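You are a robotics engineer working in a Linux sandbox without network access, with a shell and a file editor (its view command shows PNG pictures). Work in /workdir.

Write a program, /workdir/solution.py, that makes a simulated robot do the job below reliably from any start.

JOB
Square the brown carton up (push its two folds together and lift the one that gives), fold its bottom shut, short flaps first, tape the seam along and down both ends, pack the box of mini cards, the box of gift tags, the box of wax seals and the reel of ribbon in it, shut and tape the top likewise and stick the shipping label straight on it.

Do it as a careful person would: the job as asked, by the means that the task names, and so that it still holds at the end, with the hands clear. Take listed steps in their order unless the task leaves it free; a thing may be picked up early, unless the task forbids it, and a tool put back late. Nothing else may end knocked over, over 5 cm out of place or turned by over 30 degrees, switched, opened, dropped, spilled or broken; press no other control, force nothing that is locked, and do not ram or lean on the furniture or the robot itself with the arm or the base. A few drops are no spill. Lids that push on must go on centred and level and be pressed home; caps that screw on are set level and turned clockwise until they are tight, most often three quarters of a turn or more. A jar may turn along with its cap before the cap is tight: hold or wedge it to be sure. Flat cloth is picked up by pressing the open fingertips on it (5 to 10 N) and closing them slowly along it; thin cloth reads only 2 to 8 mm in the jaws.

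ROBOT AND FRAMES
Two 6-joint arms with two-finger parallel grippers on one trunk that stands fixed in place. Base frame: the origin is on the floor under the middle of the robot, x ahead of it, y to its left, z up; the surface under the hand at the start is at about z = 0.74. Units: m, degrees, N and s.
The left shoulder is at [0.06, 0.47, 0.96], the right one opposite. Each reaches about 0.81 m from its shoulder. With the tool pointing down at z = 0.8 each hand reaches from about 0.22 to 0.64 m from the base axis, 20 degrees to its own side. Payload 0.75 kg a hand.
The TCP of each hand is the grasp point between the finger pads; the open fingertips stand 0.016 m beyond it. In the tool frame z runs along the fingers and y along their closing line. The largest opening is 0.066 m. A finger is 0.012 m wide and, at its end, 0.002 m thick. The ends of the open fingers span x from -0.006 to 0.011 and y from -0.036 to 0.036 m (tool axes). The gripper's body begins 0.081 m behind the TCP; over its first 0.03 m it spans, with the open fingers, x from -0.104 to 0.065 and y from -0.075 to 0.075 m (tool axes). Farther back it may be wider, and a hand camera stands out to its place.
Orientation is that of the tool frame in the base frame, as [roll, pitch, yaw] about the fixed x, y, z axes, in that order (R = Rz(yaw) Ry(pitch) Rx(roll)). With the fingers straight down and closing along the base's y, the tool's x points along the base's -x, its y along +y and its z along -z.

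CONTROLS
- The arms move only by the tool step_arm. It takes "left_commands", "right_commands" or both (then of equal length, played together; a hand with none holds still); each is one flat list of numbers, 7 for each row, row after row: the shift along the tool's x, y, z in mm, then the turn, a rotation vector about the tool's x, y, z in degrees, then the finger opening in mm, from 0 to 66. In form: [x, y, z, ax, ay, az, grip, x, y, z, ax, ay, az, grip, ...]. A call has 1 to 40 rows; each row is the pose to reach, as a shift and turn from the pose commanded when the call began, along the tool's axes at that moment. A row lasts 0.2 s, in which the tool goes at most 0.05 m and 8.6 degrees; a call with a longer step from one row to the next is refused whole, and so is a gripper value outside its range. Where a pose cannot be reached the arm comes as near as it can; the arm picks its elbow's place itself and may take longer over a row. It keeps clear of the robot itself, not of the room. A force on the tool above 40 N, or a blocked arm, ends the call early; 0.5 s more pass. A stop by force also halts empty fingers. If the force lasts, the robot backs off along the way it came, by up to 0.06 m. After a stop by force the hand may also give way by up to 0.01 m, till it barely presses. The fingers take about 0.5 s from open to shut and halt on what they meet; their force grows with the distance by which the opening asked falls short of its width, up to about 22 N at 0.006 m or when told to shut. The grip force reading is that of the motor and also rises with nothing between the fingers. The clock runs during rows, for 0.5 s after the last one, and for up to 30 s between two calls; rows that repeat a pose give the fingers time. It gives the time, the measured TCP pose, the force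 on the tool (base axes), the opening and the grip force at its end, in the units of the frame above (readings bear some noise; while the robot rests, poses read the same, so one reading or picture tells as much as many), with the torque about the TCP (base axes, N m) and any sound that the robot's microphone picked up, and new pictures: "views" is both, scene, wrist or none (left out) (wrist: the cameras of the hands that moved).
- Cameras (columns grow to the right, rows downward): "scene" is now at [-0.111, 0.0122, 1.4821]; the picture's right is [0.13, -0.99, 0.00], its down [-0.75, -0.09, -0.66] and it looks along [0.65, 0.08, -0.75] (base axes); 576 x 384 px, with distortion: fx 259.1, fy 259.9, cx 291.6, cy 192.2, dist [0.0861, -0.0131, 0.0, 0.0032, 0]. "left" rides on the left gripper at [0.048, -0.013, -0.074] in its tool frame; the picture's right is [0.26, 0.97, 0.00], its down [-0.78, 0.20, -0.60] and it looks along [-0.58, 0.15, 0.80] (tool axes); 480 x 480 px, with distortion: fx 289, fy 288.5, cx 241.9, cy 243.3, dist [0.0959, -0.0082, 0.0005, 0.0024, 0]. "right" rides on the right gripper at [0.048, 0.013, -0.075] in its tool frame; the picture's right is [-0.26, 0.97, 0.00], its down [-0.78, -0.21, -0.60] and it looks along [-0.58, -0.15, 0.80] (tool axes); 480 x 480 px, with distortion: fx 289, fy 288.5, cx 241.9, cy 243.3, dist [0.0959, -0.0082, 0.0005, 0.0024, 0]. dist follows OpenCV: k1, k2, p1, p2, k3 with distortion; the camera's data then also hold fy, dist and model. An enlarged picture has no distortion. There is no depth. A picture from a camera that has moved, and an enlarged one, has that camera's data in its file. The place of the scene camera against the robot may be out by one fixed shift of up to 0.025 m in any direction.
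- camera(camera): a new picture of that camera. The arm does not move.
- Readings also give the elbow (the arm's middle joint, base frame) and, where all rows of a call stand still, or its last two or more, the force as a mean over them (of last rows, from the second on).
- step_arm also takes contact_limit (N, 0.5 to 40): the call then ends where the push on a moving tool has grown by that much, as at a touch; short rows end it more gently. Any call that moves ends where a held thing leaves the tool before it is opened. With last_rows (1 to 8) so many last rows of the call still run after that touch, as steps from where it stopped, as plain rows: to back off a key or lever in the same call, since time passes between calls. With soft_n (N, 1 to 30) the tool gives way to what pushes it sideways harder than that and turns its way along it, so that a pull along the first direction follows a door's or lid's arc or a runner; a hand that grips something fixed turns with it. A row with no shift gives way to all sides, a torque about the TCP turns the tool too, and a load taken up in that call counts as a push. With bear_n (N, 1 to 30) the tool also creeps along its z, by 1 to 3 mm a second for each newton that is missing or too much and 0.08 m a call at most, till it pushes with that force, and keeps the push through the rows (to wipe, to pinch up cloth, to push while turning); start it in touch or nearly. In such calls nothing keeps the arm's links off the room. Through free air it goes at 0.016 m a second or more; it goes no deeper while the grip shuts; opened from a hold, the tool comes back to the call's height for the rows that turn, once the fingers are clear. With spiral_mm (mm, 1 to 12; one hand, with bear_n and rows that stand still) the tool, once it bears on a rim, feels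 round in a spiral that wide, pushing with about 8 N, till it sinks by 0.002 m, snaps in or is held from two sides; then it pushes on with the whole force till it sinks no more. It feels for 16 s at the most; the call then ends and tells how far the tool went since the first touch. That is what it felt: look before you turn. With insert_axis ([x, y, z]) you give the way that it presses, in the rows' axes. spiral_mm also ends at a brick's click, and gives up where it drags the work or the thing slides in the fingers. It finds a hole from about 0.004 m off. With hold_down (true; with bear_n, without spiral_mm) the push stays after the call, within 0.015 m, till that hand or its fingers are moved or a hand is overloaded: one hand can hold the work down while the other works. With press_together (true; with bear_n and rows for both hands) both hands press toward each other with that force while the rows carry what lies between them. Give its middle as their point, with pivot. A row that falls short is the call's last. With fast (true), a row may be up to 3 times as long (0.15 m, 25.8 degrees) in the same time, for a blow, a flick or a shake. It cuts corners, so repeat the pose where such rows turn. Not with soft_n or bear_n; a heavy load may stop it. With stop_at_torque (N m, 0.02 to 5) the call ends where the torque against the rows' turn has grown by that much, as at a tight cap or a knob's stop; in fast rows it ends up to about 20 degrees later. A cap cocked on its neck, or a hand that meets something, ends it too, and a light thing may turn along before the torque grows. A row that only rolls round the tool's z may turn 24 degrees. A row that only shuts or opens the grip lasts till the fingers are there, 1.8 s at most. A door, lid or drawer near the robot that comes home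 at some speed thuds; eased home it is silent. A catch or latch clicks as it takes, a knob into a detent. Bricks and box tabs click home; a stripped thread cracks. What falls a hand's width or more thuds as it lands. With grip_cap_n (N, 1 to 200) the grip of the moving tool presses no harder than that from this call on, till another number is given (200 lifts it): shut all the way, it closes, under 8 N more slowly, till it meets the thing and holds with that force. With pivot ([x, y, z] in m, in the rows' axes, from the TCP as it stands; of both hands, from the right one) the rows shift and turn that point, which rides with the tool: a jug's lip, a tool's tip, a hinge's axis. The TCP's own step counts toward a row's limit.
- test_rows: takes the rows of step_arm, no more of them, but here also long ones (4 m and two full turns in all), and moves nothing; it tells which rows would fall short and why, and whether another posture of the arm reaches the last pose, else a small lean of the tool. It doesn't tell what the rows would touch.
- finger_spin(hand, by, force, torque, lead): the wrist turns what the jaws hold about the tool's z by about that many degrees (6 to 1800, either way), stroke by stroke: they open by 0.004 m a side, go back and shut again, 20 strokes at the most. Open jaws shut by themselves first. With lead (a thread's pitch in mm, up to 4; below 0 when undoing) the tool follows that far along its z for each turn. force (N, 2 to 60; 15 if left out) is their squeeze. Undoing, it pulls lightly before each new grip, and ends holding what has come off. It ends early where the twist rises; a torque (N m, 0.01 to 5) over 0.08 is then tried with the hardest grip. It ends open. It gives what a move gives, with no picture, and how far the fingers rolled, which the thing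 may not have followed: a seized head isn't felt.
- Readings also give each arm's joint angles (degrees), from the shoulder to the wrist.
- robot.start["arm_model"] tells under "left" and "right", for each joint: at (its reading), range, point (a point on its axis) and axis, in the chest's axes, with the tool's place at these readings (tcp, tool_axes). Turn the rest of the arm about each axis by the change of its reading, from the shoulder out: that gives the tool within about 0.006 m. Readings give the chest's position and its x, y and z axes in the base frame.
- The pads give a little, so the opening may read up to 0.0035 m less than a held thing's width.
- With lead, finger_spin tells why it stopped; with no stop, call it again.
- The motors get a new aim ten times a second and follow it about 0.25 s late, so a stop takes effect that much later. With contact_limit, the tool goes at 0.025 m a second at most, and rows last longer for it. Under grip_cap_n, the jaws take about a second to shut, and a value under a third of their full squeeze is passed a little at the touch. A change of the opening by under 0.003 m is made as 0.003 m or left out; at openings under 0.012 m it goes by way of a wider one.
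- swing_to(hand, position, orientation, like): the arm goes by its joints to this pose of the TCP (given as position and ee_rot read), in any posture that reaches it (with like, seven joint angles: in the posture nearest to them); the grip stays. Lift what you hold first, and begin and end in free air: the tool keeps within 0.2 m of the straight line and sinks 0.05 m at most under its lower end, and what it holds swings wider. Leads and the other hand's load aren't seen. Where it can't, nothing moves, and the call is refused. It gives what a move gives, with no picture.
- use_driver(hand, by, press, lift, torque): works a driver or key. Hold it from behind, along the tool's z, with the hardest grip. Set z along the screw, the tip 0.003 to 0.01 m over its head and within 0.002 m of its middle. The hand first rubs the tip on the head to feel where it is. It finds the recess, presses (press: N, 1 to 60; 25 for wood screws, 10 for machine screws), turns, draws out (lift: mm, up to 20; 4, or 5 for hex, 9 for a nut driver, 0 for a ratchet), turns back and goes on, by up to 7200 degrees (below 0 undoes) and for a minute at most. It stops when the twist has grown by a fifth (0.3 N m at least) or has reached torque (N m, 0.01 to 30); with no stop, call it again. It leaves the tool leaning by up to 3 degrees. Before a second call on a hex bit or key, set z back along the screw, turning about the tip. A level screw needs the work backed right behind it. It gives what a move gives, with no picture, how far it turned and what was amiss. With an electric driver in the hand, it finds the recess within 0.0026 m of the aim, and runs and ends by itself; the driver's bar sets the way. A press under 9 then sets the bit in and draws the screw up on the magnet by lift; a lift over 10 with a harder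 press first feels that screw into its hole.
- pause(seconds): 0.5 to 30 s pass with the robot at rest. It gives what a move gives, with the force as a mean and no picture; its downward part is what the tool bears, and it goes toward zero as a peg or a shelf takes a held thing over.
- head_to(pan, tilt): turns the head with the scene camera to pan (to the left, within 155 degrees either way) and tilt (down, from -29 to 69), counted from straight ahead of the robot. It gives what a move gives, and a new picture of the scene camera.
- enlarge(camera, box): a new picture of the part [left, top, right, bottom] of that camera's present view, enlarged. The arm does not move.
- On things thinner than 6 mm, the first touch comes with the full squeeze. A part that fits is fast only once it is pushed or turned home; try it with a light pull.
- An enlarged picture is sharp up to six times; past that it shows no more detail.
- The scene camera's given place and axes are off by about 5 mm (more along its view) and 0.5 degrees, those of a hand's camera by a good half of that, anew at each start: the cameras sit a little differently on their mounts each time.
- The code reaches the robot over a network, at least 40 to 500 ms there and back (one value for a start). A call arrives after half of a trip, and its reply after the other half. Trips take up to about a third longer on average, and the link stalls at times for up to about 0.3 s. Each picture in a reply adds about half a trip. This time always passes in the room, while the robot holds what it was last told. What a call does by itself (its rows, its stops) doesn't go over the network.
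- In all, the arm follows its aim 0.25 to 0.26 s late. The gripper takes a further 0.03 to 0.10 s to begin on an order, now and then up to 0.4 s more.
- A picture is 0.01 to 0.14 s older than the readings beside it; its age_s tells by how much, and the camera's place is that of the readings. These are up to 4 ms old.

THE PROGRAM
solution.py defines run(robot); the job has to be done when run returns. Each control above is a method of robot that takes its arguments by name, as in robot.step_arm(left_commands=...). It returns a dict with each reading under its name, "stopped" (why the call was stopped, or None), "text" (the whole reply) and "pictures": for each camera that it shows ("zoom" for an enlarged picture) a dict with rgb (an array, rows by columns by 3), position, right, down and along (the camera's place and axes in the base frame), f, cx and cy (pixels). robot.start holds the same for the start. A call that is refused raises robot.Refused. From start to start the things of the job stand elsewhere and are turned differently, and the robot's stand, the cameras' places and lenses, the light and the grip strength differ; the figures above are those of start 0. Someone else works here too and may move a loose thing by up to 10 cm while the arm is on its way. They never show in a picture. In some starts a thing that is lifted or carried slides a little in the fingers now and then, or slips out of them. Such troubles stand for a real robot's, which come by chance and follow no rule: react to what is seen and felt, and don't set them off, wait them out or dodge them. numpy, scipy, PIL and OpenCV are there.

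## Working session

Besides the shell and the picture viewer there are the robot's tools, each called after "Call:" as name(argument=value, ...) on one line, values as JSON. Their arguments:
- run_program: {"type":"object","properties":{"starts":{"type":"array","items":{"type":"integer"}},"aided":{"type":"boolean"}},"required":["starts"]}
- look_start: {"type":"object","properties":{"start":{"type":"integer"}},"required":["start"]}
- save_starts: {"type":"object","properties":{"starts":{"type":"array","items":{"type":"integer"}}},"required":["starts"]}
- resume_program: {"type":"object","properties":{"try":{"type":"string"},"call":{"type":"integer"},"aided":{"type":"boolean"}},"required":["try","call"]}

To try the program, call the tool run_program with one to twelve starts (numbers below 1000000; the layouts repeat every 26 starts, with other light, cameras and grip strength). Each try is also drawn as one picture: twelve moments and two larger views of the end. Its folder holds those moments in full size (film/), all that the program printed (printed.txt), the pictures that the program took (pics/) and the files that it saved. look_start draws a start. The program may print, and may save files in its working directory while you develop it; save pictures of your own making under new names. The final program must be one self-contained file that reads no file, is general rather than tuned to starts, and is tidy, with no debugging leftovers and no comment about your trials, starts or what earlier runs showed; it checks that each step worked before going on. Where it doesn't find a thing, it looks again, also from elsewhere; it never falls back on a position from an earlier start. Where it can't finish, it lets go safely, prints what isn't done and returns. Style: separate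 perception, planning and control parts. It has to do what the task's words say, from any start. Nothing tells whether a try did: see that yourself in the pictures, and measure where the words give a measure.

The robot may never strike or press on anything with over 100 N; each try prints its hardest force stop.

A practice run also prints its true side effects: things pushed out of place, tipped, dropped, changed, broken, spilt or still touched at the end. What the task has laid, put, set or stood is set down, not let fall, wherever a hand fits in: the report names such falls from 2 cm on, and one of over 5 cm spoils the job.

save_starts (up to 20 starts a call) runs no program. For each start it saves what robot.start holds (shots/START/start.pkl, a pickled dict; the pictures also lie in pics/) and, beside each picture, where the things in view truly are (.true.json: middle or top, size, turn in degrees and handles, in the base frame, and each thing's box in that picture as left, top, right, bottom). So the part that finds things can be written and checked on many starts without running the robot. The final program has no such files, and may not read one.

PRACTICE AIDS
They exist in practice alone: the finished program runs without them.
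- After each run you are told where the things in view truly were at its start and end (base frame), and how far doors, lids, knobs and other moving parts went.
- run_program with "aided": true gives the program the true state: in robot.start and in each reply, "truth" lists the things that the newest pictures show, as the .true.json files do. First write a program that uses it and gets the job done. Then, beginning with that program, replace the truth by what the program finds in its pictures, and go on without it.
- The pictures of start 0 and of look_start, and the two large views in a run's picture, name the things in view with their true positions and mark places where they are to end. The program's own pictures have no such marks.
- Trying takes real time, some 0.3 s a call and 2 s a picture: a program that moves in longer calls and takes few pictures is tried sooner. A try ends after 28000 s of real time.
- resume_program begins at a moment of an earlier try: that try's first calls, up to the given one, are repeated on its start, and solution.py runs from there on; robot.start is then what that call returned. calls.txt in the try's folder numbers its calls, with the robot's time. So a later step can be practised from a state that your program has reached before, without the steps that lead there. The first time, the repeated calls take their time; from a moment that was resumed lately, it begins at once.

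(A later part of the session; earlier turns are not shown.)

```bash
cd /workdir && cat dev/motion.py dev/eyes.py dev/dbg.py
```

```text
class Arm:
    """Turns the pose that is wanted of one arm into the pose to command, allowing for its sag and friction."""

    def __init__(self, side, pose, sent, joints):
        self.side, self.goal, self.sent, self.joints = side, pose, sent, joints
        self.trim, self.drag = Pose(np.zeros(3)), np.zeros(2)

    def aim(self, goal, zero):
        q = solve(self.side, Pose(goal.p + self.trim.p, self.trim.R @ goal.R), self.joints)
        self.drag = np.clip(self.drag + (q - self.joints)[1:3] / 0.2, -1, 1)
        self.joints = q
        elbow, wrist, tool = chain(self.side, q)
        moment = 8.1 * elbow + 11.9 * wrist + 0.81 * tool.R[:, 2] - 20 * SHOULDER[self.side]
        load = moment @ heading(SIGN[self.side] * q[0])
        lead = vec(0.55 + 0.07 * abs(load), 0.45) * self.drag - vec(0.085 * load, 0.05)
        return chain(self.side, q - zero + vec(0, *lead, 0, 0, 0))[2]


class Rig:
    """The robot, commanded and read in true poses of the base frame."""

    def __init__(self, robot):
        self.robot, self.last, self.calibration = robot, robot.start, Calibration()
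        self.arm, self.heard = {}, ''
        self.grip = {s: 1000 * self.width(s) for s in SIDES}
        for s in SIDES:
            self.restart(s)

    def restart(self, side):
        self.arm[side] = Arm(side, self.pose(side), self.reading(side), self.joints(side) + self.calibration.zero[side])

    def reading(self, side):
        return Pose(self.last[side + '_position'], Rotation.from_euler('xyz', self.last[side + '_ee_rot'], degrees=True).as_matrix())

    def pose(self, side):
        return self.calibration.correction(side, self.joints(side)) @ self.reading(side)

    def tip(self, side):
        return self.pose(side) @ TIP

    def goal(self, side):
        return self.arm[side].goal

    def joints(self, side):
        return np.delete(np.array(self.last[side + '_joint angles'], float), 2)

    def force(self, side):
        return np.array(self.last[side + '_force'], float)

    def width(self, side):
        return self.last[side + '_grip_width']

    def call(self, name, **args):
        try:
            reply = getattr(self.robot, name)(**args)
        except self.robot.Refused as refusal:
            raise Trouble('the robot refused a move (%s)' % refusal)
        if 'left_position' in reply:
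            self.last = reply
        self.heard += ' '.join(line for line in reply['text'].split('\n') if 'heard' in line)
        return reply

    def swing(self, side, pose, *then):
        """A move by the joints, through free air, into a posture that also suits the poses to follow."""
        arm = Arm(side, pose, None, posture(side, (pose,) + then)[1])
        arm.drag = np.sign(arm.joints - self.arm[side].joints)[1:3]
        arm.sent = arm.aim(pose, self.calibration.zero[side])
        reply = self.call('swing_to', hand=side, position=arm.sent.p.tolist(), like=np.insert(arm.joints, 2, 0.0).tolist(),
                          orientation=Rotation.from_matrix(arm.sent.R).as_euler('xyz', degrees=True).tolist())
        self.arm[side] = arm
        self.check(reply, [side])

    def check(self, reply, sides):
        if reply['stopped'] or 'out of reach' in reply['text']:
            for s in sides:
                trim = self.arm[s].trim
                self.restart(s)
                self.arm[s].trim = trim
            why = reply['stopped'] or 'out of reach'
            raise (Slipped if 'left the tool' in why else Stopped)('an arm was stopped: ' + why.split(';')[0])

    def play(self, tracks, **options):
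        """Sends rows: tracks maps a side to a list of (pose, opening), one for each row."""
        rows, sent = [], {s: self.arm[s].sent for s in tracks}
        for s in tracks:
            self.arm[s].joints[3] = self.joints(s)[3]
        for step in zip(*tracks.values()):
            aims = {s: self.arm[s].aim(pose, self.calibration.zero[s]) for s, (pose, _) in zip(tracks, step)}
            parts = 1 + int(max(max(norm(aims[s].p - sent[s].p) / 0.047, norm(rotvec(aims[s].R @ sent[s].R.T)) / 8.2) for s in aims))
            rows += [{s: (sent[s].toward(aims[s], k / parts), *row) for s, row in zip(tracks, step)} for k in range(1, parts + 1)]
            sent = aims
        for i in range(0, len(rows), 40):
            args = {}
            for s in tracks:
                back, numbers = self.arm[s].sent.inv(), []
                for pose, _, grip in (row[s] for row in rows[i:i + 40]):
                    numbers += [*(1000 * (back @ pose).p), *rotvec((back @ pose).R), np.clip(grip, 0, 66)]
                args[s + '_commands'] = [round(float(v), 3) for v in numbers]
            reply = self.call('step_arm', **args, **options)
            for s, row in rows[i:i + 40][-1].items():
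                self.arm[s].sent, self.arm[s].goal, self.grip[s] = row
            self.check(reply, tracks)

    def go(self, ways, speed=0.18, spin=38.0, grip=None, rest=0, **options):
        """Moves hands through way points, which are reached together: ways maps a side to a pose or a list of poses."""
        ways = {s: w if isinstance(w, list) else [w] for s, w in ways.items()}
        legs = max(len(w) for w in ways.values())
        ways = {s: [self.goal(s)] + w + [w[-1]] * (legs - len(w)) for s, w in ways.items()}
        stops = []
        for i in range(legs):
            rows = np.ceil(max(max(norm(w[i + 1].p - w[i].p) / speed, norm(rotvec(w[i].R.T @ w[i + 1].R)) / spin, 1e-3) / 0.2
                               for w in ways.values()))
            stops += [(i, k / rows) for k in np.arange(1, rows + 1)]
        stops += stops[-1:] * rest
        self.play({s: [(w[i].toward(w[i + 1], t), self.grip[s] if grip is None else grip) for i, t in stops]
                   for s, w in ways.items()}, **options)

    def settle(self, *sides):
        """In free air: takes what the hands still lack of their goals into the trim, and makes it up."""
        for _ in range(3):
            off = [s for s in sides if norm(self.tip(s) - self.goal(s) @ TIP) > 0.002]
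            for s in off:
                arm, now = self.arm[s], self.pose(s)
                arm.trim = Pose(arm.trim.p + 0.85 * (arm.goal.p - now.p), arm.goal.R @ now.R.T @ arm.trim.R)
            if off:
                self.go({s: self.goal(s) for s in off})

    def jaws(self, side, opening, **options):
        goal = self.goal(side)
        for _ in range(3):
            with contextlib.suppress(Slipped):
                return self.go({side: goal}, grip=opening, rest=1, **options)


class Eyes:
    """Takes pictures and puts the calibration on them."""

    def __init__(self, rig):
        self.rig, self.white, self.frame = rig, None, None

    def placed(self, name, view):
        view.pose = self.rig.calibration.camera(name, view.pose, self.rig.joints(name) if name in SIDES else None)
        return view

    def scene(self):
        view = View(self.rig.call('head_to', pan=0, tilt=48)['pictures']['scene'])
        self.white, self.frame = view.white, view
        return self.placed('scene', view)

    def close_up(self, point, radius):
        """An enlarged view from the scene camera of what lies within radius of a point."""
        (u, v), half = self.frame.project(point), max(radius * self.frame.scale(point), 32)
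        height, width = self.frame.light.shape
        box = [int(max(u - 1.5 * half, 0)), int(max(v - half, 0)), int(min(u + 1.5 * half, width)), int(min(v + half, height))]
        return self.placed('scene', View(self.rig.call('enlarge', camera='scene', box=box)['pictures']['zoom'], self.white))

    def hand(self, side):
        return self.placed(side, View(self.rig.call('camera', camera=side)['pictures'][side]))


import os, json, pickle, builtins, warnings, time, traceback, copyreg, io
warnings.filterwarnings('ignore')
np.set_printoptions(precision=4,suppress=True,linewidth=200)
def print(*a,**k):
    with open('log.txt','a') as f: builtins.print(*a,file=f)
def truth_of(reply):
    return {t['name']: t for t in (reply.get('truth') or [])}
def f3(v): return np.round(np.asarray(v,float),4).tolist()
def mm(v): return np.round(1000*np.asarray(v,float),1).tolist()
def pack(o):
    if isinstance(o,dict): return {k:pack(v) for k,v in o.items()}
    if type(o) in (list,tuple): return type(o)(pack(v) for v in o)
    if isinstance(o,View): return {'__c':'View','K':o.K,'dist':o.dist,'pose':pack(o.pose),'shape':o.light.shape}
    if hasattr(o,'__dict__'): return {'__c':type(o).__name__,**pack(o.__dict__)}
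    return o.copy() if isinstance(o,np.ndarray) else o
def unpack(o):
    if isinstance(o,dict):
        d={k:unpack(v) for k,v in o.items() if k!='__c'}
        if '__c' not in o: return d
        c=globals()[o['__c']]; n=c.__new__(c); n.__dict__.update(d)
        if c is View: n.light=np.zeros(d['shape'],np.float32)
        return n
    return type(o)(unpack(v) for v in o) if type(o) in (list,tuple) else o
class DRig(Rig):
    """Rig with logging, and with its state saved at each call so that tries can be resumed."""
    def __init__(self, robot):
        super().__init__(robot)
        os.makedirs('pic',exist_ok=True); self.trace=[]; self.n=0; self.truth=truth_of(robot.start); self.states={}; self.fresh=self.truth
    def resume(self,run,call):
        S=pickle.load(open(f'/workdir/runs/{run}/state.pkl','rb')); self.states={k:v for k,v in S.items() if k<=call}
        st=unpack(S[call]); self.n=call; self.truth={**st['truth'],**self.truth}
        self.__dict__.update(st['rig']); self.job.__dict__.update(st['job']); self.job.eyes.__dict__.update(st['eyes'])
    def snap(self):
        J=self.job
        self.states[self.n]=pack(dict(rig={k:getattr(self,k) for k in ('arm','grip','calibration','heard')}|{'last':{k:v for k,v in self.last.items() if k not in('pictures','truth','arm_model')}},truth=self.truth,
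            job={k:v for k,v in J.__dict__.items() if k not in('rig','eyes')},eyes={k:v for k,v in J.eyes.__dict__.items() if k!='rig'}))
    def dump(self,say=True):
        self.snap(); pickle.dump(self.states,open('state.pkl','wb')); pickle.dump(self.trace,open('trace.pkl','wb'))
        if self.trace and say: print('wall',round(self.trace[-1]['wall']-self.trace[0]['wall']),'s, sim',self.last['t'],'calls',self.n)
    def call(self,name,**a):
        self.snap()
        r=super().call(name,**a); self.n+=1
        self.truth.update(truth_of(r))
        extra=[l for l in r['text'].split('\n') if not l.startswith(('left_','right_','chest','head pan','t:'))]
        extra=[l[:110] for l in extra if l!='taken' and 'joints allow' not in l and not l.startswith(('stops so far','stopped in'))]
        self.trace.append(dict(n=self.n,name=name,args=a,reply={k:v for k,v in r.items() if k!='pictures'},wall=time.time()))
        for c,p in (r.get('pictures') or {}).items():
            cv2.imwrite(f'pic/{self.n:03d}_{c}.png',p['rgb'][...,::-1]); self.trace[-1].setdefault('pics',{})[c]={k:v for k,v in p.items() if k!='rgb'}
        if r.get('truth'): self.fresh=truth_of(r)
        if (extra and name!='enlarge') or r.get('stopped'): print(f'  #{self.n} {name} stopped={str(r.get("stopped"))[:90]} {extra}')
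        return r
    def play(self,tracks,**o):
        for s,t in tracks.items():
            over=max(norm(reach_of(s,P)) for P,_ in t)-STRETCH
            if over>0.002: print(f'  !! #{self.n+1} {s} beyond reach by {over:.3f}')
        return super().play(tracks,**o)
    def show(self,tag='',sides=('left','right')):
        for s in sides:
            m=self.pose(s); c=self.goal(s)
            print(f'#{self.n} {tag} {s[0]} tip={f3(m@TIP)} err={mm(m@TIP-c@TIP)} rerr={np.round(rotvec(m.R@c.R.T),1).tolist()} w={self.width(s)} gf={self.last[s+"_gripper_force"]} q={self.joints(s).round().astype(int).tolist()}')
    def parts(self,tag=''):
        T=self.fresh; c=T.get('brown carton',{})
        print(f'#{self.n}',tag,'carton',c.get('centre'),c.get('yaw'),c.get('tilt'),' '.join(f"{''.join(w[0] for w in k[13:].split()[:2]).replace('bb','Bb').replace('bt','Bt')}={t['now']}" for k,t in sorted(T.items()) if 'now' in t and (t['now']>2 or t['now']<-2)))
    def look(self,P,radius,tag=None):
        v=self.job.eyes.close_up(np.asarray(P,float),radius)
        if tag is not None: self.parts(tag)
        return v
def experiment(fn,resume=None):
    def run(robot):
        g=DRig(robot); g.job=Job(g)
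        if resume: g.resume(*resume)
        try: fn(g,g.job)
        except Exception: print(traceback.format_exc()[-900:])
        finally: g.dump()
    return run
def true_carton(g):
    """frame at the body's centre: x left->right wall, y toward the front wall, z toward the top"""
    T=g.fresh; c=T['brown carton']; F=np.array(c['centre'])
    ax=lambda n: unit(T['brown carton '+n]['axis']) if 'brown carton '+n in T else None
    ez=None
    for n,s in (('left wall',-1),('back wall',-1),('right wall',-1)):
        if ax(n) is not None: ez=s*ax(n); break
    ex=None
    for n,s in (('back bottom flap',1),('front bottom flap',-1),('back top flap',-1),('front top flap',1)):
        if ax(n) is not None: ex=s*ax(n); break
    if ex is None: ex=heading(c['yaw'])
    ex=unit(ex-ez*(ex@ez)); ey=np.cross(ez,ex)
    w=[T['brown carton '+n]['now'] for n in ('left wall','right wall') if 'brown carton '+n in T] or [180-T['brown carton back wall']['now']]
    a=np.radians(w[0])
    return Pose(F-0.0715*np.sin(a)*ey+0.07*np.cos(a)*ex,np.column_stack([ex,ey,ez])),w[0]
def note(J,tag,x,share):
    g=J.rig
    try:
        C,w=true_carton(g); T=g.fresh; t=f3(T['brown carton']['centre'][:2] if tag=='lying' else C.p[:2])+[round(yaw_of(C),1),w]
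        t+=[f"{k.split()[2][0]}{k.split()[3][0]}={v['now']}" for k,v in sorted(T.items()) if 'flap' in k and abs(v['now'])>2]
    except Exception as e: t='no truth'
    print(f'#{g.n}',tag,f3(x[:2]),np.round(x[2:],1).tolist(),round(share,2),'TRUE',*t)

def true_gun(g,guess):
    t=g.fresh['blue tape gun']; c=np.array(t['centre']); h=np.array(t['handles'][0]); tilt=t.get('tilt') or 0
    def f(x):
        R=from_rotvec(x)@guess.R
        return np.concatenate([(R@HANDLE-(h-c))/0.0005,[(np.degrees(np.arccos(np.clip(R[2,2],-1,1)))-tilt)/0.4],x/15])
    return Pose(c,from_rotvec(least_squares(f,np.zeros(3)).x)@guess.R)
def gun_note(g,tag,psi=40):
    T=g.pose('right')
    if 'blue tape gun' not in g.fresh: print(f'#{g.n}',tag,'gun not in view'); return
    G=true_gun(g,T@grip_on_gun(psi).inv()); M=G.inv()@T
    print(f'#{g.n}',tag,'tcp in gun',mm(M.p),'psi',round(np.degrees(np.arctan2(M.R[2,2],M.R[0,2])),1),'y',np.round(M.R[:,1],2).tolist(),'roller',f3(G@ROLLER),'w',g.width('right'))
    return G
def tape_note(J,tag,s=0.0,radius=0.19):
    g=J.rig; T=g.pose('right'); G0=T@J.grip.inv(); g.look((J.rim.p+G0.p)/2,radius)
    o=f'#{g.n} {tag} kin roller {mm(J.rim.inv()@(G0@ROLLER)-CARD*Z)} w {g.width("right")} F {(J.rim.R.T@g.force("right")).round(0).tolist()}'
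    try:
        C,w=true_carton(g); top=level(*C.p[:2],J.rim.p[2]+CARD,yaw_of(C)); o+=f' carton {mm(C.p[:2])} {yaw_of(C):.1f}'
        o+=' '+' '.join(f"{k.split()[2][0]}{k.split()[3][0]}={v['now']}" for k,v in sorted(g.fresh.items()) if 'flap' in k and k.split()[2] in('front','back'))
        G=top.inv()@true_gun(g,G0); o+=f' TRUE roller {mm(G@ROLLER)} beta {np.degrees(np.arcsin(-G.R[0,0])):.1f} side {np.degrees(np.arcsin(G.R[2,2])):.1f} turn {bearing(G.R[:,2])-90+(90-w)*(-1 if J.upright else 1):.1f}'
    except Exception as e: o+=' ?'+str(e)
    print(o,g.heard[-40:]); g.heard=''
def peek(g,J,s=0.103):
    P=J.rim@vec(s,0,-0.04); R=pointing(58,yaw_of(J.rim)+150,0)
    g.swing('right',camera_on('right',P,R,0.2)); g.call('pause',seconds=0.5); J.eyes.hand('right'); J.park('right')

def goods_note(J):
    g=J.rig
    print(' in rim:',*[f"{n.split()[-1]} {mm(J.rim.inv()@np.array(t['centre'])+0.103*Z)} yaw {wrap(t['yaw']-yaw_of(J.rim),180):.0f} tilt {t.get('tilt')};" for n,t in g.fresh.items() if n in GOODS])

def label_note(J,tag=''):
    g=J.rig; g.look(J.rim.p,0.14)
    t=g.fresh.get('shipping label')
    try:
        C,w=true_carton(g); top=level(*C.p[:2],J.rim.p[2]+CARD,yaw_of(C))
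        print(f'#{g.n}',tag,'label in top',mm(top.inv()@np.array(t['centre'])),'yaw',round(wrap(t['yaw']+90-yaw_of(C),180),1),'tilt',t['tilt'],t['foot_top_z'])
    except Exception as e: print(f'#{g.n}',tag,'label: no truth')
def whole(g,J,first=None,last=None):
    steps=J.steps(); names=[n for n,_ in steps]
    for name,step in steps[names.index(first) if first else 0:names.index(last)+1 if last else None]:
        print(f'=== {name} from call {g.n} t={g.last["t"]}'); step(); g.dump(False)
```

```bash
cd /workdir && cat dev/plan.py
```

```text
HAND_CAMERA = {s: Pose(vec(0.048, 0.013 * SIGN[s], -0.074), tool_axes(vec(-0.58, -0.15 * SIGN[s], 0.8), x=vec(-0.26 * SIGN[s], 0.97, 0)))
               for s in SIDES}


def parked(side):
    return Pose(vec(0.25, -0.42 * SIGN[side], 1.1), pointing(90, 15 * SIGN[side]))


def toward(side, point):
    """The azimuth from an arm's shoulder to a point."""
    return bearing(point - SHOULDER[side])


def camera_on(side, point, R, distance):
    """The hand's pose, turned as R, from which its camera looks at a point."""
    return Pose(point - R @ (HAND_CAMERA[side] @ (distance * Z)), R)


def calibration_poses(side, middle, count=8):
    """Poses that look at the flat carton with the wrist's joints as different as can be."""
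    options = []
    distance = np.clip(norm(middle - SHOULDER[side]) - 0.38, 0.33, 0.44)
    for pitch, turn, roll in itertools.product((30, 50, 70, 90, 108), range(-60, 61, 20), range(-150, 151, 30)):
        pose = camera_on(side, middle, pointing(pitch, toward(side, middle) + turn, roll), distance)
        q = solve(side, pose)
        if (pose.R @ HAND_CAMERA[side].R)[2, 2] < -0.64 and pose.p[2] > 0.92 and pose.p[0] > 0.25 and abs(q[3]) < 100 \
                and q[4] > 15 and slack(side, pose) > 20:
            options.append((q[3:] * (1, 2, 0.6), pose))
    chosen = options[:1]
    while len(chosen) < min(count, len(options)):
        chosen.append(max(options, key=lambda o: min(norm(o[0] - c[0]) for c in chosen)))
    return [pose for _, pose in sorted(chosen, key=lambda c: c[0][2])]


SITE, PACKING_SITE = vec(0.355, -0.04, -50.0), vec(0.352, 0.0, -50.0)


def stop_pose(front, back, lift, pitch):
    """The left fingertips, by their lower edge, at the near fold of the lying carton; front is the frame of its front wall."""
    R = pointing(pitch, yaw_of(front))
    return tip_at(front @ vec(-LONG / 2 - 0.012 - back, 0, lift) - TIP_HALF * R[:, 0], R)


def lift_pose(front, angle, radius, lift=0.0):
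    """The right fingertips on the wall that rises."""
    point = vec(LONG / 2 + radius * cos(angle) + 0.006, 0, radius * sin(angle) + 0.003 + lift)
    return tip_at(front @ point, pointing(66, yaw_of(front) + 180))


def flap_pinch(carton, back, bend):
    """The left hand on the back bottom flap, which it bends outward."""
    hinge = carton @ Pose(vec(-0.015, -SHORT / 2 - CARD / 2, -DEEP / 2), rot(X, -bend))
    R = tool_axes(vec(sin(32), 0, cos(32)), x=Z)
    return hinge @ Pose(-0.057 * Z - back * R[:, 2], R)


def standing_up(start, site):
    """The carton's poses from lying to hanging upside down a little above the site."""
    end = Pose(vec(*site[:2], TABLE + DEEP / 2 + FLAP), rot(Z, site[2]) @ rot(X, 180))
    poses = []
    for t in np.linspace(0, 1, 11):
        pose = Pose(start.p + t * (end.p - start.p), rot(Z, t * wrap(site[2] - yaw_of(start))) @ start.R @ rot(X, -90 * t))
        pose.p[2] = TABLE + 0.073 * cos(90 * t) + 0.1205 * sin(90 * t) + 0.04 * min(1, 4 * t)
        poses.append(pose)
    return poses


def short_flap_pose(rim, side, angle, radius=0.052, gap=0.004):
    """A fingertip on the outside of a short flap; rim is the frame of the carton's upper rim, with x along the seam."""
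    inward = -SIGN[side] * X
    point = -inward * LONG / 2 + (radius * cos(angle) + gap * sin(angle) - 0.009) * Z + (radius * sin(angle) - gap * cos(angle)) * inward
    return rim @ tip_at(point, pointing(32, 90 + 90 * SIGN[side]))


def pliers_pose(rim, side, up):
    """The open jaws over a short wall and its flap."""
    options = [rim @ tip_at(vec(SIGN[side] * (LONG / 2 - 0.008), -0.012 * way, up - CARD), tool_axes(vec(0, -way * sin(3), -cos(3)), x=way * Y))
               for way in (1, -1)]
    return min(options, key=lambda pose: abs(solve(side, pose)[5]))


def long_flap_pose(rim, side, inward, up, along=0.0):
    """A fingertip on the outside of a long flap, so far inward of and above its hinge."""
    pitch, turn = (35, 25) if side == 'left' else (35, 0)
    return rim @ tip_at(vec(along, -SIGN[side] * (SHORT / 2 - inward), up), pointing(pitch, SIGN[side] * 90 + turn))


def gun_pose(rim, along, up, lean=3.0, across=0.0, turn=0.0, cant=0.0):
    """The tape gun with its roller's axle at this place over the seam, and its handle leaning ahead."""
    x = -(cos(lean) * Z + sin(lean) * X)
    R = rot(Z, turn) @ rot(X, cant) @ np.column_stack([x, np.cross(Y, x), Y])
    return rim @ Pose(vec(along, across, up + CARD) - R @ ROLLER, R)


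def hold_pose(rim, along, across, up, turn=-62):
    """The left fingertips on the shut long flaps."""
    return rim @ tip_at(vec(along, across, up + CARD + 0.005), pointing(33, turn))


PINCH = 0.01 * Z


def gun_lifted(gun, rise, pitch, held=vec(-0.068, HANDLE[1], -0.011)):
    """The hand on a point of the lying gun's handle, when that is raised about the gun's nose by so many degrees."""
    raised = Pose(np.zeros(3)).turned(Y, rise, vec(ROLLER[0], HANDLE[1], -0.025))
    return gun @ Pose(raised @ held, pointing(pitch, 0)) @ Pose(-PINCH)


def gun_shown(pitch):
    """The hand that shows the hanging gun to the scene camera."""
    return Pose(vec(0.42, -0.32, 1.14), pointing(pitch, 55))


AXLE = 0.012 * Z


def turning_over(start, site):
    """The carton's poses from standing upside down to standing upright on the site, turned about a line through its short walls."""
    aside = vec(0.375, -0.01, -82)
    steps = [(start, 0, 0.1085), (start, 0, 0.135), (aside, 0, 0.14)] \
        + [(aside, angle, np.interp(angle, (0, 40, 100, 180), (0.14, 0.155, 0.145, 0.095))) for angle in range(10, 181, 10)] \
        + [(site, 180, 0.09), (site, 180, 0.064)]
    return [Pose(vec(*place[:2], TABLE + height), rot(Z, place[2]) @ rot(X, 180 - angle)) @ Pose(-AXLE) for place, angle, height in steps]


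def turning_pose(carton, side, gap):
    """The left fingertip as a pivot on one short wall, or both right fingertips on the other, turning with the carton."""
    point = carton @ (AXLE + SIGN[side] * (LONG / 2 + CARD + gap) * X)
    if side == 'left':
        R = pointing(44, yaw_of(carton) - 36)
        return tip_at(point + TIP_HALF * R[:, 0], R)
    lean = 40 * carton.R[2, 2]
    return tip_at(point + TIP_HALF * abs(sin(lean)) * carton.R[:, 0], carton.R @ tool_axes(vec(-cos(lean), 0, -sin(lean)), x=-Z))


def spread_pose(rim, side, long, angle, gap=0.005, radius=0.05):
    """A fingertip on the inside of a short or long flap that leans outward by angle."""
    out = SIGN[side] * (-Y if long else X)
    point = out * (SHORT if long else LONG) / 2 + rot(np.cross(Z, out), angle) @ (radius * Z - gap * out)
    pitch, turn = {'left': ((68, 0), (62, -20)), 'right': ((68, 180), (62, 90))}[side][long]
    return rim @ tip_at(point, pointing(pitch, turn))


def block(pose, length, width, height):
    """An obstacle that stands on the table under a pose."""
    return level(*pose.p[:2], TABLE, yaw_of(pose)), vec(length / 2, width / 2, height)


DECK = block(Pose(np.zeros(3)), 0.4, 2, 0.095)


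def good_block(name, top):
    return block(top, *GOODS[name][0] * ((0.9, 0.9, 1) if name == REEL else 1))


def tool_blocks(gun, label):
    """The tape gun and the label's feeder."""
    return [block(gun @ Pose(HANDLE), 0.134, 0.024, 0.046), block(gun @ Pose(0.067 * X), 0.174, 0.125, 0.058),
            block(label @ Pose(0.021 * X), 0.142, 0.12, 0.076)]


def open_carton_blocks(rim):
    return [block(rim, LONG + 0.09, SHORT, 0.165), block(rim, LONG, SHORT + 0.13, 0.15)]


def outline(pose, half):
    """Points round the foot of a block."""
    t, one = np.linspace(-1, 1, 13), np.ones(13)
    return pose @ (np.column_stack([np.r_[t, t, one, -one], np.r_[one, -one, t, t], np.zeros(52)]) * half)


def gaps(points, blocks):
    """The distance from each point to the nearest block."""
    return np.min([norm(np.maximum(np.abs(pose.inv() @ points) - half, 0)) for pose, half in blocks], 0)


def clearance(pose, blocks):
    """How far an open hand is from the blocks, taking its fingers, rail and cameras as balls."""
    balls = np.array([(0.0025 - 0.007 * t, s * (0.034 + 0.012 * t), 0.013 - 0.09 * t, 0.003 + 0.015 * t)
                      for t in np.linspace(0, 1, 8) for s in (1, -1)] + [(0.004, y, -0.095, 0.022) for y in np.linspace(-0.058, 0.058, 5)]
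                     + [(-0.087, 0, -0.115, 0.026), (0.052, 0, -0.08, 0.018)])
    return (gaps(pose @ balls[:, :3], blocks) - balls[:, 3]).min()


def comfort(side, *poses):
    """Slack, in which a straight wrist counts as a limit too."""
    return min(slack(side, *poses), min(solve(side, pose)[4] for pose in poses) - 3)


def backed(pose, distance):
    return pose @ Pose(-distance * Z)


def raised(side, pose, height=0.97):
    """The pose high above this one, drawn toward the shoulder as far as reach asks."""
    pose = pose.shifted((height - pose.p[2]) * Z)
    reach = reach_of(side, pose)
    return pose.shifted(min(np.sqrt(0.58 ** 2 - reach[2] ** 2) - norm(reach[:2]), 0) * heading(bearing(reach)))


def grasp(turn, lean, cant=0):
    """The hand on a good, in the frame of the middle of the good's top."""
    return level(0, 0, -0.018, turn) @ tip_at(0.01 * sin(lean) * X, pointing(90 - lean, 0) @ rot(X, cant))


def grasps(name, top, blocks, leans):
    """The hands and holds that can take a good, the easiest first."""
    options = []
    for side, turn, lean, cant in itertools.product(SIDES, range(0, 360, 30 if name == REEL else 180), leans, (0, -9, 9)):
        pose = top @ grasp(turn, lean, cant)
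        spare = STRETCH - max(norm(reach_of(side, backed(pose, back))) for back in (0, 0.07))
        room = min(clearance(backed(pose, back), blocks) for back in (0, 0.04)) if spare > 0.012 else 0
        if room > 0.005:
            cost = abs(lean - 2) / 10 + abs(cant) / 4 + 3 * ramp(spare, 0.04, 0.012) + 3 * ramp(room, 0.02, 0.005)
            options.append((cost + abs(solve(side, pose)[5]) / 200, side, (turn, lean, cant)))
    return ((side, hold) for _, side, hold in sorted(options) if at_ease(side, top @ grasp(*hold)))


def at_ease(side, pose):
    return comfort(side, backed(pose, 0.07), pose) > 12


PACKING = dict(zip(GOODS, (  # place along and across the seam, height of what it lies on, the hand's lean along the seam and its most tilt
    (-0.024, 0, 0.006, 0, 2), (0.0395, 0, 0.005, 10, 2), (-0.002, 0.032, 0.039, 5, 20), (-0.002, -0.033, 0.039, 5, 20))))


def packing_leans(name):
    return range(-10, PACKING[name][4] + 14, 6)


def packing_pose(rim, name, side, lean):
    """The hand that sets a good, which it holds with this lean, down in the carton."""
    along, across, floor, slant, tilt = PACKING[name]
    size, options = GOODS[name][0], []
    for way in [np.sign(across)] if across else (1, -1):
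        hand = Pose(np.zeros(3), rot(Y, -slant) @ pointing(90 - np.clip(lean - 5, 2, tilt), 90 * way))
        good = hand @ grasp(0, lean).inv()
        corners = good @ (np.array(list(itertools.product((-0.5, 0.5), (-0.5, 0.5), (-1, 0)))) * size)
        middle = corners.mean(0)
        options.append(rim @ hand.shifted(vec(along - middle[0], across - middle[1], floor - DEEP - CARD - corners[:, 2].min())))
    return max(options, key=lambda pose: slack(side, pose))


def packing_grasp(name, top, blocks, rim=level(*PACKING_SITE[:2], 0, PACKING_SITE[2])):
    """The hand and hold for a good that also suit the carton's inside, or None."""
    return next(grasps(name, top, blocks + open_carton_blocks(rim), packing_leans(name)), None)


def pressing(side, points):
    """The shut fingertips along these points, as steep as reach allows; or None."""
    for pitch in range(65, 34, -5):
        R = pointing(pitch, toward(side, points[0]))
        way = [tip_at(point - TIP_HALF * R[:, 0], R) for point in points]
        if max(norm(reach_of(side, pose)) for pose in way) < 0.575:
            return way
    return None


class Errand:
    """Plans how a good gets out of a room and to a place from which it can be packed."""

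    def __init__(self, name, top, blocks, room, bare):
        self.name, self.top, self.blocks, self.room, self.bare = name, top, blocks, room, bare
        self.holds = list(grasps(name, top, blocks, range(2, 45, 6)))

    def foot(self, top):
        return outline(*good_block(self.name, top))

    def outside(self, top):
        return gaps(self.foot(top), self.room).min() > 0.018

    def packable(self, top):
        return self.outside(top) and packing_grasp(self.name, top, [b for b in self.blocks if b[1][2] > 0.02]) is not None

    def graspable(self, top):
        return not self.holds and next(grasps(self.name, top, self.blocks, range(2, 27, 6)), None) is not None

    def carry(self, wanted):
        """A hand, its hold and its pose for setting the good down on a wanted place; or None."""
        spots = []
        for x, y, turn in itertools.product(np.arange(0.25, 0.61, 0.015), np.arange(-0.3, 0.5, 0.015), range(-90, 90, 30)) if self.holds else ():
            spot = level(x, y, self.top.p[2], turn)
            if self.bare(self.foot(spot)).min() > 0.008 and self.outside(spot):
                near = gaps(self.foot(spot), self.blocks).min()
                spots += [(0.5 * ramp(near, 0.035, 0.012) + norm(spot.p[:2] - (0.28, 0.42)), spot)] * int(near > 0.012)
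        for _, spot in sorted(spots, key=lambda spot: spot[0])[:400]:
            ends = [(side, hold, spot.turned(Z, turn) @ grasp(*hold)) for side, hold in self.holds[:24] for turn in (0, 180)]
            end = next(((side, hold, pose) for side, hold, pose in ends if norm(reach_of(side, pose)) < 0.58 and abs(solve(side, pose)[5]) < 110
                        and clearance(pose, self.blocks) > 0.005 and at_ease(side, pose)), None)
            if end and wanted(spot):
                return end
        return None

    def drag(self, wanted):
        """A hand and its way for dragging the good by its top to a wanted place; or None."""
        for length, azimuth, side in itertools.product((0.04, 0.07, 0.1, 0.14, 0.19), range(0, 360, 15), SIDES):
            tops = [self.top.shifted(d * heading(azimuth)) for d in np.linspace(0, length, 6)]
            way = pressing(side, [top.p for top in tops]) if cos(azimuth - toward(side, self.top.p)) < 0.3 else None
            if way and min(gaps(self.foot(top), self.blocks).min() for top in tops[1:]) > 0.005 and tops[-1].p[0] < 0.63 \
                    and self.bare(tops[-1].p[None]) + (length < 0.1) > 0.02 and min(clearance(pose, self.blocks) for pose in way) > -0.01 \
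                    and wanted(tops[-1]) and wanted(tops[-2]):
                return side, way
        return None

    def plan(self):
        """The kind of the next move and its particulars, or None."""
        ways = [('carry', self.packable), ('drag', self.packable), ('drag', self.graspable)]
        if not self.outside(self.top):
            ways += [('carry', self.outside), ('drag', self.outside)]
        return next(((kind, move) for kind, wanted in ways for move in [getattr(self, kind)(wanted)] if move), None)


def front_of(place):
    """The frame of the flat carton's front wall."""
    return level(place[0], place[1], TABLE, place[2]) @ Pose(-SHORT / 2 * X)


def flat_block(place):
    return block(front_of(place) @ Pose(SHORT / 2 * X), LONG + SHORT + 0.005, DEEP + 2 * FLAP + 0.005, 0.012)


def working_room(way):
    """What has to be clear of goods to slide the flat carton along a way, square it at its end, and turn it over on the site."""
    front = front_of(way[-1])
    return [flat_block(place) for place in way] + [block(front @ Pose(-0.12 * X), 0.045, 0.25, 0.1),
                                                   block(front @ Pose(-0.14 * X), 0.08, 0.11, 0.1), block(front @ Pose(vec(-0.18, -0.01, 0)), 0.16, 0.06, 0.1),
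                                                   block(level(0.375, -0.01, 0, 0), 0.26, 0.24, 0.1)]


def plan_squaring(place, goods, tools):
    """The way of the flat carton to a place that suits squaring, and the goods that have to go first."""
    best, span, options = vec(0.415, -0.06, -88), vec(0.04, 0.08, 20), []
    feet = {name: outline(*good_block(name, top)) for name, top in goods.items()}
    for end in [place] + [best + span * step for step in itertools.product((-1, 0, 1), np.linspace(-1, 1, 7), np.linspace(-1, 1, 5))]:
        front, stay = front_of(end), end is place
        margin, off = 0.003 if stay else 0.012, (end - best) / span
        hands = {'left': [stop_pose(front, 0, 0, 73)], 'right': [lift_pose(front, 0, 0.155), lift_pose(front, 140, 0.12)]}
        if np.abs(off).max() > 1.25 or clearance(hands['right'][0], tools) < margin or min(slack(s, *hands[s]) for s in SIDES) < 12:
            continue
        move = vec(*(end - place)[:2], wrap(end[2] - place[2]))
        for bulge in [vec(0, 0, 0)] if stay else itertools.product((0, 0.04), (0, 0.04, 0.08), [0]):
            way = [end] if stay else [place + t * move + sin(180 * t) * vec(*bulge) for t in np.linspace(0, 1, 9)]
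            edges = np.concatenate([outline(*flat_block(step)) for step in way[2:] or way])
            tight = ramp(min(gaps(edges, tools).min(), edges[:, 0].min() - 0.19), margin, -0.01)
            room = working_room(way)
            moved = [name for name, foot in feet.items() if gaps(foot, room).min() < margin]
            effort = 0.0 if stay else 0.4 + 2 * norm(move[:2]) + abs(move[2]) / 200 + 3 * norm(bulge)
            options.append((effort + 20 * tight + sum(0.6 + 3 * ramp(goods[name].p[1], 0.1, 0) for name in moved) + 0.15 * off @ off, way, moved))
    if not options:
        raise Trouble('there is no room to square the carton')
    return min(options, key=lambda option: option[0])[1:]


def plan_slide(way):
    """The ways of both hands, pressing on the flat carton, for as much of its way as one stroke can do."""
    way = [place for place in way if abs(place[2] - way[0][2]) < 55]
    middle = (way[0][2] + way[-1][2]) / 2
    return {s: pressing(s, [vec(*place[:2], TABLE + 0.0115) - SIGN[s] * 0.1 * heading(90 + place[2] - middle) for place in way]) for s in SIDES}


def label_pinch(label, along, up):
    """The right hand, with one finger over the other, at the label on its feeder."""
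    return label @ tip_at(vec(along, 0, up), pointing(22, 0, 90))


LABEL_PLACE = -0.034


def label_pose(rim, along, up):
    """The right hand that lays the label on the nearer long flap."""
    return rim @ tip_at(vec(along, LABEL_PLACE, up + CARD), pointing(25, 180, 90))


def dab_pose(rim, along, up):
    """The left fingertips on the label."""
    return rim @ tip_at(vec(along, LABEL_PLACE, up + CARD + 0.003), pointing(60, -10))
```

```bash
cd /workdir && cat dev/find.py
```

```text
GOODS = {  # size, inset of the top's coloured border, hue, least colour strength
    'box of mini cards': (vec(0.095, 0.056, 0.034), 0.0078, 27, 0.16),
    'box of gift tags': (vec(0.085, 0.046, 0.028), 0.0065, -54, 0.12),
    'box of wax seals': (vec(0.060, 0.050, 0.030), 0.0060, 178, 0.16),
    'reel of ribbon': (vec(0.054, 0.054, 0.028), 0.0035, -36, 0.55)}
REEL = 'reel of ribbon'
ROLL, HANDLE, ROLLER = vec(0.036, 0.0075, 0), vec(-0.089, -0.019, 0), vec(0.1415, -0.0505, 0)
GUN_HEIGHT, FEEDER_TOP = TABLE + 0.029, TABLE + 0.075


def ground_map(view, z, step, middle=(0.52, 0.0), half=(0.34, 0.66)):
    """The view as a map of the plane at height z: its points and their colours."""
    xs, ys = (m + np.arange(-h, h, step) for m, h in zip(middle, half))
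    grid = np.stack(np.meshgrid(xs, ys, [z], indexing='ij'), -1)[:, :, 0]
    return grid, view.sample(view.colours, view.project(grid))


def bare_table(view):
    """A function that tells how far points lie inside the bare part of the table's top."""
    grid, colours = ground_map(view, TABLE, 0.004)
    _, labels, stats, _ = cv2.connectedComponentsWithStats(np.uint8(table_like(colours) > 0.3), connectivity=4)
    inside = 0.004 * cv2.distanceTransform(np.uint8(labels == 1 + stats[1:, cv2.CC_STAT_AREA].argmax()), cv2.DIST_L2, 3)
    return lambda points: map_coordinates(inside, ((points - grid[0, 0])[:, :2] / 0.004).T, order=1)


def oblong(length, width):
    return lambda x, y: np.maximum(np.abs(x) - length / 2, np.abs(y) - width / 2)


def disc(radius):
    return lambda x, y: np.hypot(x, y) - radius


def best_match(grid, likeness, shape, ring, turns):
    """Where on a map a shape stands out most from the ring round it: the score and the pose."""
    step = grid[1, 0, 0] - grid[0, 0, 0]
    n = int(np.hypot(1 - shape(1.0, 0.0) + ring, 1 - shape(0.0, 1.0) + ring) / step) + 1
    x, y = np.mgrid[-n:n + 1, -n:n + 1] * step
    found = []
    for turn in turns:
        out = shape(x * cos(turn) + y * sin(turn), y * cos(turn) - x * sin(turn))
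        inside = ramp(out, step / 2, -step / 2)
        around = (1 - inside) * ramp(out, ring + step / 2, ring - step / 2)
        inside = inside * (out > -1.5 * ring)
        score = cv2.filter2D(likeness.astype(np.float32), -1, inside / inside.sum() - around / around.sum(),
                             borderType=cv2.BORDER_CONSTANT)
        at = np.unravel_index(score.argmax(), score.shape)
        found.append((score[at], level(*grid[at], turn)))
    return max(found, key=lambda f: f[0])


def find_shape(view, z, likeness, shape, ring, turns, near=None):
    """A coarse search of the table, or of the place near, and a fine one."""
    area = {} if near is None else dict(middle=near[:2], half=(0.17, 0.17))
    grid, colours = ground_map(view, z, 0.002, **area)
    _, pose = best_match(grid, likeness(colours), shape, ring, turns)
    grid, colours = ground_map(view, z, 0.0007, pose.p[:2], (0.075, 0.075))
    return best_match(grid, likeness(colours), shape, ring, yaw_of(pose) + np.arange(-4, 4.1, 1.0) if len(turns) > 1 else turns)


def find_good(view, name, floor=TABLE, near=None):
    """The score and the pose of the middle of a good's top."""
    size, border, hue, strength = GOODS[name]
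    if name == REEL:
        return find_shape(view, floor + size[2], lambda c: hue_like(c, hue, strength), disc(size[0] / 2 - border), border, [0], near)
    return find_shape(view, floor + size[2], lambda c: -hue_like(c, hue, strength), oblong(*(size[:2] - 2 * border)), border,
                      np.arange(-90, 90, 6.0), near)


def find_label(view, near=None):
    """The score and the pose of the label on its feeder, with x pointing from its free end to the other."""
    return max((find_shape(view, FEEDER_TOP, lambda c: ramp(np.nan_to_num(c[..., 0], nan=grey), grey - 0.15, grey + 0.15),
                           oblong(0.1, 0.06), 0.004, np.arange(-50, 51, 5.0), near) for grey in (-0.4, -0.7, -1.0)), key=lambda f: f[0])


def find_gun(view, near=None):
    """The score and the pose of the lying tape gun, from the blue core of its roll and its blue handle."""
    def blue(colours):
        return hue_like(colours, 178, 0.4)

    score, core = find_shape(view, GUN_HEIGHT + 0.025, lambda c: (blue(c) - hue_like(c, 3, 0.45)) / 2, disc(0.0375), 0.012, [0], near)
    grid, colours = ground_map(view, GUN_HEIGHT, 0.001, core.p[:2], (0.24, 0.24))
    span = norm(grid[..., :2] - core.p[:2])
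    count, labels, stats, centres = cv2.connectedComponentsWithStats(np.uint8((blue(colours) > 0.5) & (span > 0.085) & (span < 0.17)))
    if count < 2:
        return 0.0, core
    handle = grid[labels == 1 + stats[1:, cv2.CC_STAT_AREA].argmax()]
    out = np.median(span[labels == 1 + stats[1:, cv2.CC_STAT_AREA].argmax()])
    yaw = bearing(core.p - handle.mean(0)) - np.degrees(np.arcsin((ROLL - HANDLE)[1] / out))
    return score * min(1.0, len(handle) / 1500), level(*core.p[:2], GUN_HEIGHT, yaw) @ Pose(-ROLL)


def grip_on_gun(angle, along=-0.085, up=-0.005):
    """The hand on the gun's handle, in the gun's frame; the angle counts from the handle toward the roll's axis."""
    return Pose(vec(along, HANDLE[1], up), tool_axes(vec(cos(angle), 0, sin(angle)), y=Y))


def fit_held_gun(view, hand):
    """How the gun sits between the fingers, from the outlines of its handle and roll: the score and the grip's numbers."""
    turns = np.arange(0, 360, 10)
    roll = np.array([ROLL + 0.055 * heading(a) + z * Z for a in turns for z in (-0.024, 0.024)])
    handle = HANDLE + np.array(list(itertools.product((-1, 1), repeat=3))) * (0.064, 0.0105, 0.015)
    blue, orange = hue_like(view.colours, 178, 0.3), hue_like(view.colours, 0, 0.75)
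    hidden = ramp(view.light, -1.0, -1.4) * (1 - blue) * (1 - orange)
    parts = [(handle, np.cumsum(2 * blue - 1 + hidden, 1)), (roll, np.cumsum(2 * orange - 1 + blue + hidden, 1))]

    def score(grip):
        gun, total = hand @ grip_on_gun(*grip).inv(), 0.0
        for points, sums in parts:
            hull = cv2.convexHull(np.float32(view.project(gun @ points)))[:, 0].astype(float)
            step = np.roll(hull, -1, 0) - hull
            line = (hull[:, None] + np.linspace(0.01, 0.99, 50)[:, None] * step[:, None]) - (0.5, 0)
            total += map_coordinates(sums, (line[..., 1], line[..., 0]), order=1, mode='nearest').mean(1) @ step[:, 1]
        return total / view.scale(gun.p) ** 2 / 0.013

    start, unit_step = vec(max(range(0, 100, 4), key=lambda angle: score((angle,))), -0.085, -0.005), vec(3, 0.006, 0.006)
    fit = minimize(lambda x: -score(start + x * unit_step), np.zeros(3), method='Nelder-Mead',
                   options=dict(initial_simplex=np.vstack([np.zeros(3), np.eye(3)]), xatol=0.02, fatol=1e-4))
    return -fit.fun, start + fit.x * unit_step


def flat_carton(x, y, yaw):
    """The flat carton with its middle there and its back wall toward yaw."""
    way = heading(yaw)
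    return Carton(Pose(vec(x, y, TABLE + 0.0052), np.column_stack([way, -Z, np.cross(Z, way)])), 2.0)


def find_flat(view):
    """Middle and direction of the flat carton, to half a turn, or None."""
    grid, colours = ground_map(view, TABLE + 0.008, 0.006)
    score, pose = best_match(grid, card_like(colours) - table_like(colours), oblong(LONG + SHORT, DEEP + 2 * FLAP), 0.03,
                             np.arange(-90, 90, 5.0))
    return vec(*pose.p[:2], yaw_of(pose)) if score > 1.0 else None


def fit_flat(view, place):
    """Refines the flat carton's place, and tells its two ends apart by the slots between the upper flaps."""
    def build(x):
        return flat_carton(*x).faces()

    def slots(x):
        across = np.concatenate([np.linspace(0.06, 0.11, 12), -np.linspace(0.06, 0.11, 12)])
        points = np.stack(np.meshgrid((SHORT - LONG) / 2 + np.linspace(-0.014, 0.014, 29), across, [0]), -1)[:, :, 0]
        light = view.sample(view.light, view.project(level(x[0], x[1], TABLE + 0.009, x[2]) @ points))
        return np.nanmedian(np.nanmedian(light, 1) - np.nanmin(light, 1))

    fits = [fit_faces([view], build, place + vec(0, 0, turn), (0.02, 0.02, 6)) for turn in (0, 180)]
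    x, share = max(fits, key=lambda fit: slots(fit[0]))
    return vec(x[0], x[1], wrap(x[2])), share


def sight_flat(view, place):
    """Pairs points on the flat carton's edges, in its own frame, with the edges in a picture from an uncertain place."""
    carton = flat_carton(*place)

    def build(x):
        move = Pose(view.pose.p) @ nudge(x) @ Pose(-view.pose.p)
        return Carton(move @ carton.pose, carton.corner).faces()

    fits = [fit_faces([view], build, np.zeros(6), (0.02, 0.02, 0.02, 5, 5, 5), reaches)
            for reaches in ((0.04, 0.025, 0.015, 0.008, 0.004, 0.003), (0.02, 0.012, 0.007, 0.004, 0.003))]
    x, share = max(fits, key=lambda fit: fit[1])
    use, normal, px, weight, scale = match_edges(view, build(x), 0.003)
    keep = weight > 0.2
    if share < 0.45 or keep.sum() < 30:
        return None
    return rim(Carton(Pose(np.zeros(3)), carton.corner).faces())[0][use][keep], normal[keep] / scale[keep, None], px[keep]


class Calibration:
    """The errors of the joints' zeros and of the cameras' mounts."""

    def __init__(self):
        self.zero = {s: np.zeros(6) for s in SIDES}
        self.mount = {camera: np.zeros(6) for camera in SIDES + ('scene',)}

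    def correction(self, side, q):
        """The move from where a hand is read to where it is."""
        return chain(side, q + self.zero[side])[2] @ chain(side, q)[2].inv()

    def camera(self, name, pose, q):
        pose = pose @ nudge(self.mount[name])
        return self.correction(name, q) @ pose if name in SIDES else pose

    def fit(self, sights, place):
        """Sights are (camera, view, joints, edge pairs) of the flat carton. Returns its place and the typical miss."""
        zero, mount = vec(1.0, 0.5, 0.5, 3, 1.2, 3), vec(0.002, 0.002, 0.005, 0.3, 0.3, 0.3)
        spread = np.concatenate([zero, zero, mount, mount, (0.015, 0.015, 0.015, 0.5, 0.5, 0.5, 0.05, 0.05, 5)])

        def misses(x):
            values = x * spread
            self.zero = dict(zip(SIDES, values[:12].reshape(2, 6)))
            self.mount = dict(zip(SIDES + ('scene',), values[12:30].reshape(3, 6)))
            carton, parts = flat_carton(*(place + values[30:])).pose, []
            for name, view, q, (points, normal, px) in sights:
                seen = view.pose @ self.camera(name, view.pose, q).inv() @ carton
                parts.append(((view.project(seen @ points) - px) * normal).sum(1) / 0.002)
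            return np.concatenate(parts + [x])

        x = least_squares(misses, np.zeros(len(spread)), loss='soft_l1', f_scale=0.6, diff_step=None, max_nfev=25).x
        return place + (x * spread)[30:], 0.002 * np.median(np.abs(misses(x)[:-len(x)]))


def lying_carton(x, y, yaw, corner):
    """The opened carton lying on its front wall, whose middle is at x, y."""
    way = heading(yaw)
    middle = vec(x, y, TABLE + CARD) + SHORT / 2 * (cos(corner) * way + sin(corner) * Z)
    return Carton(Pose(middle, np.column_stack([way, -Z, np.cross(Z, way)])), corner)


def standing_carton(upright, x, y, yaw, corner, *flaps):
    """The carton on its shut bottom, or else upside down on its open flaps; flaps are the angles of the upper four."""
    height = TABLE + DEEP / 2 + (CARD if upright else 0.0705)
    return Carton(level(x, y, height, yaw), corner, [90 * upright] * 4, flaps)
```

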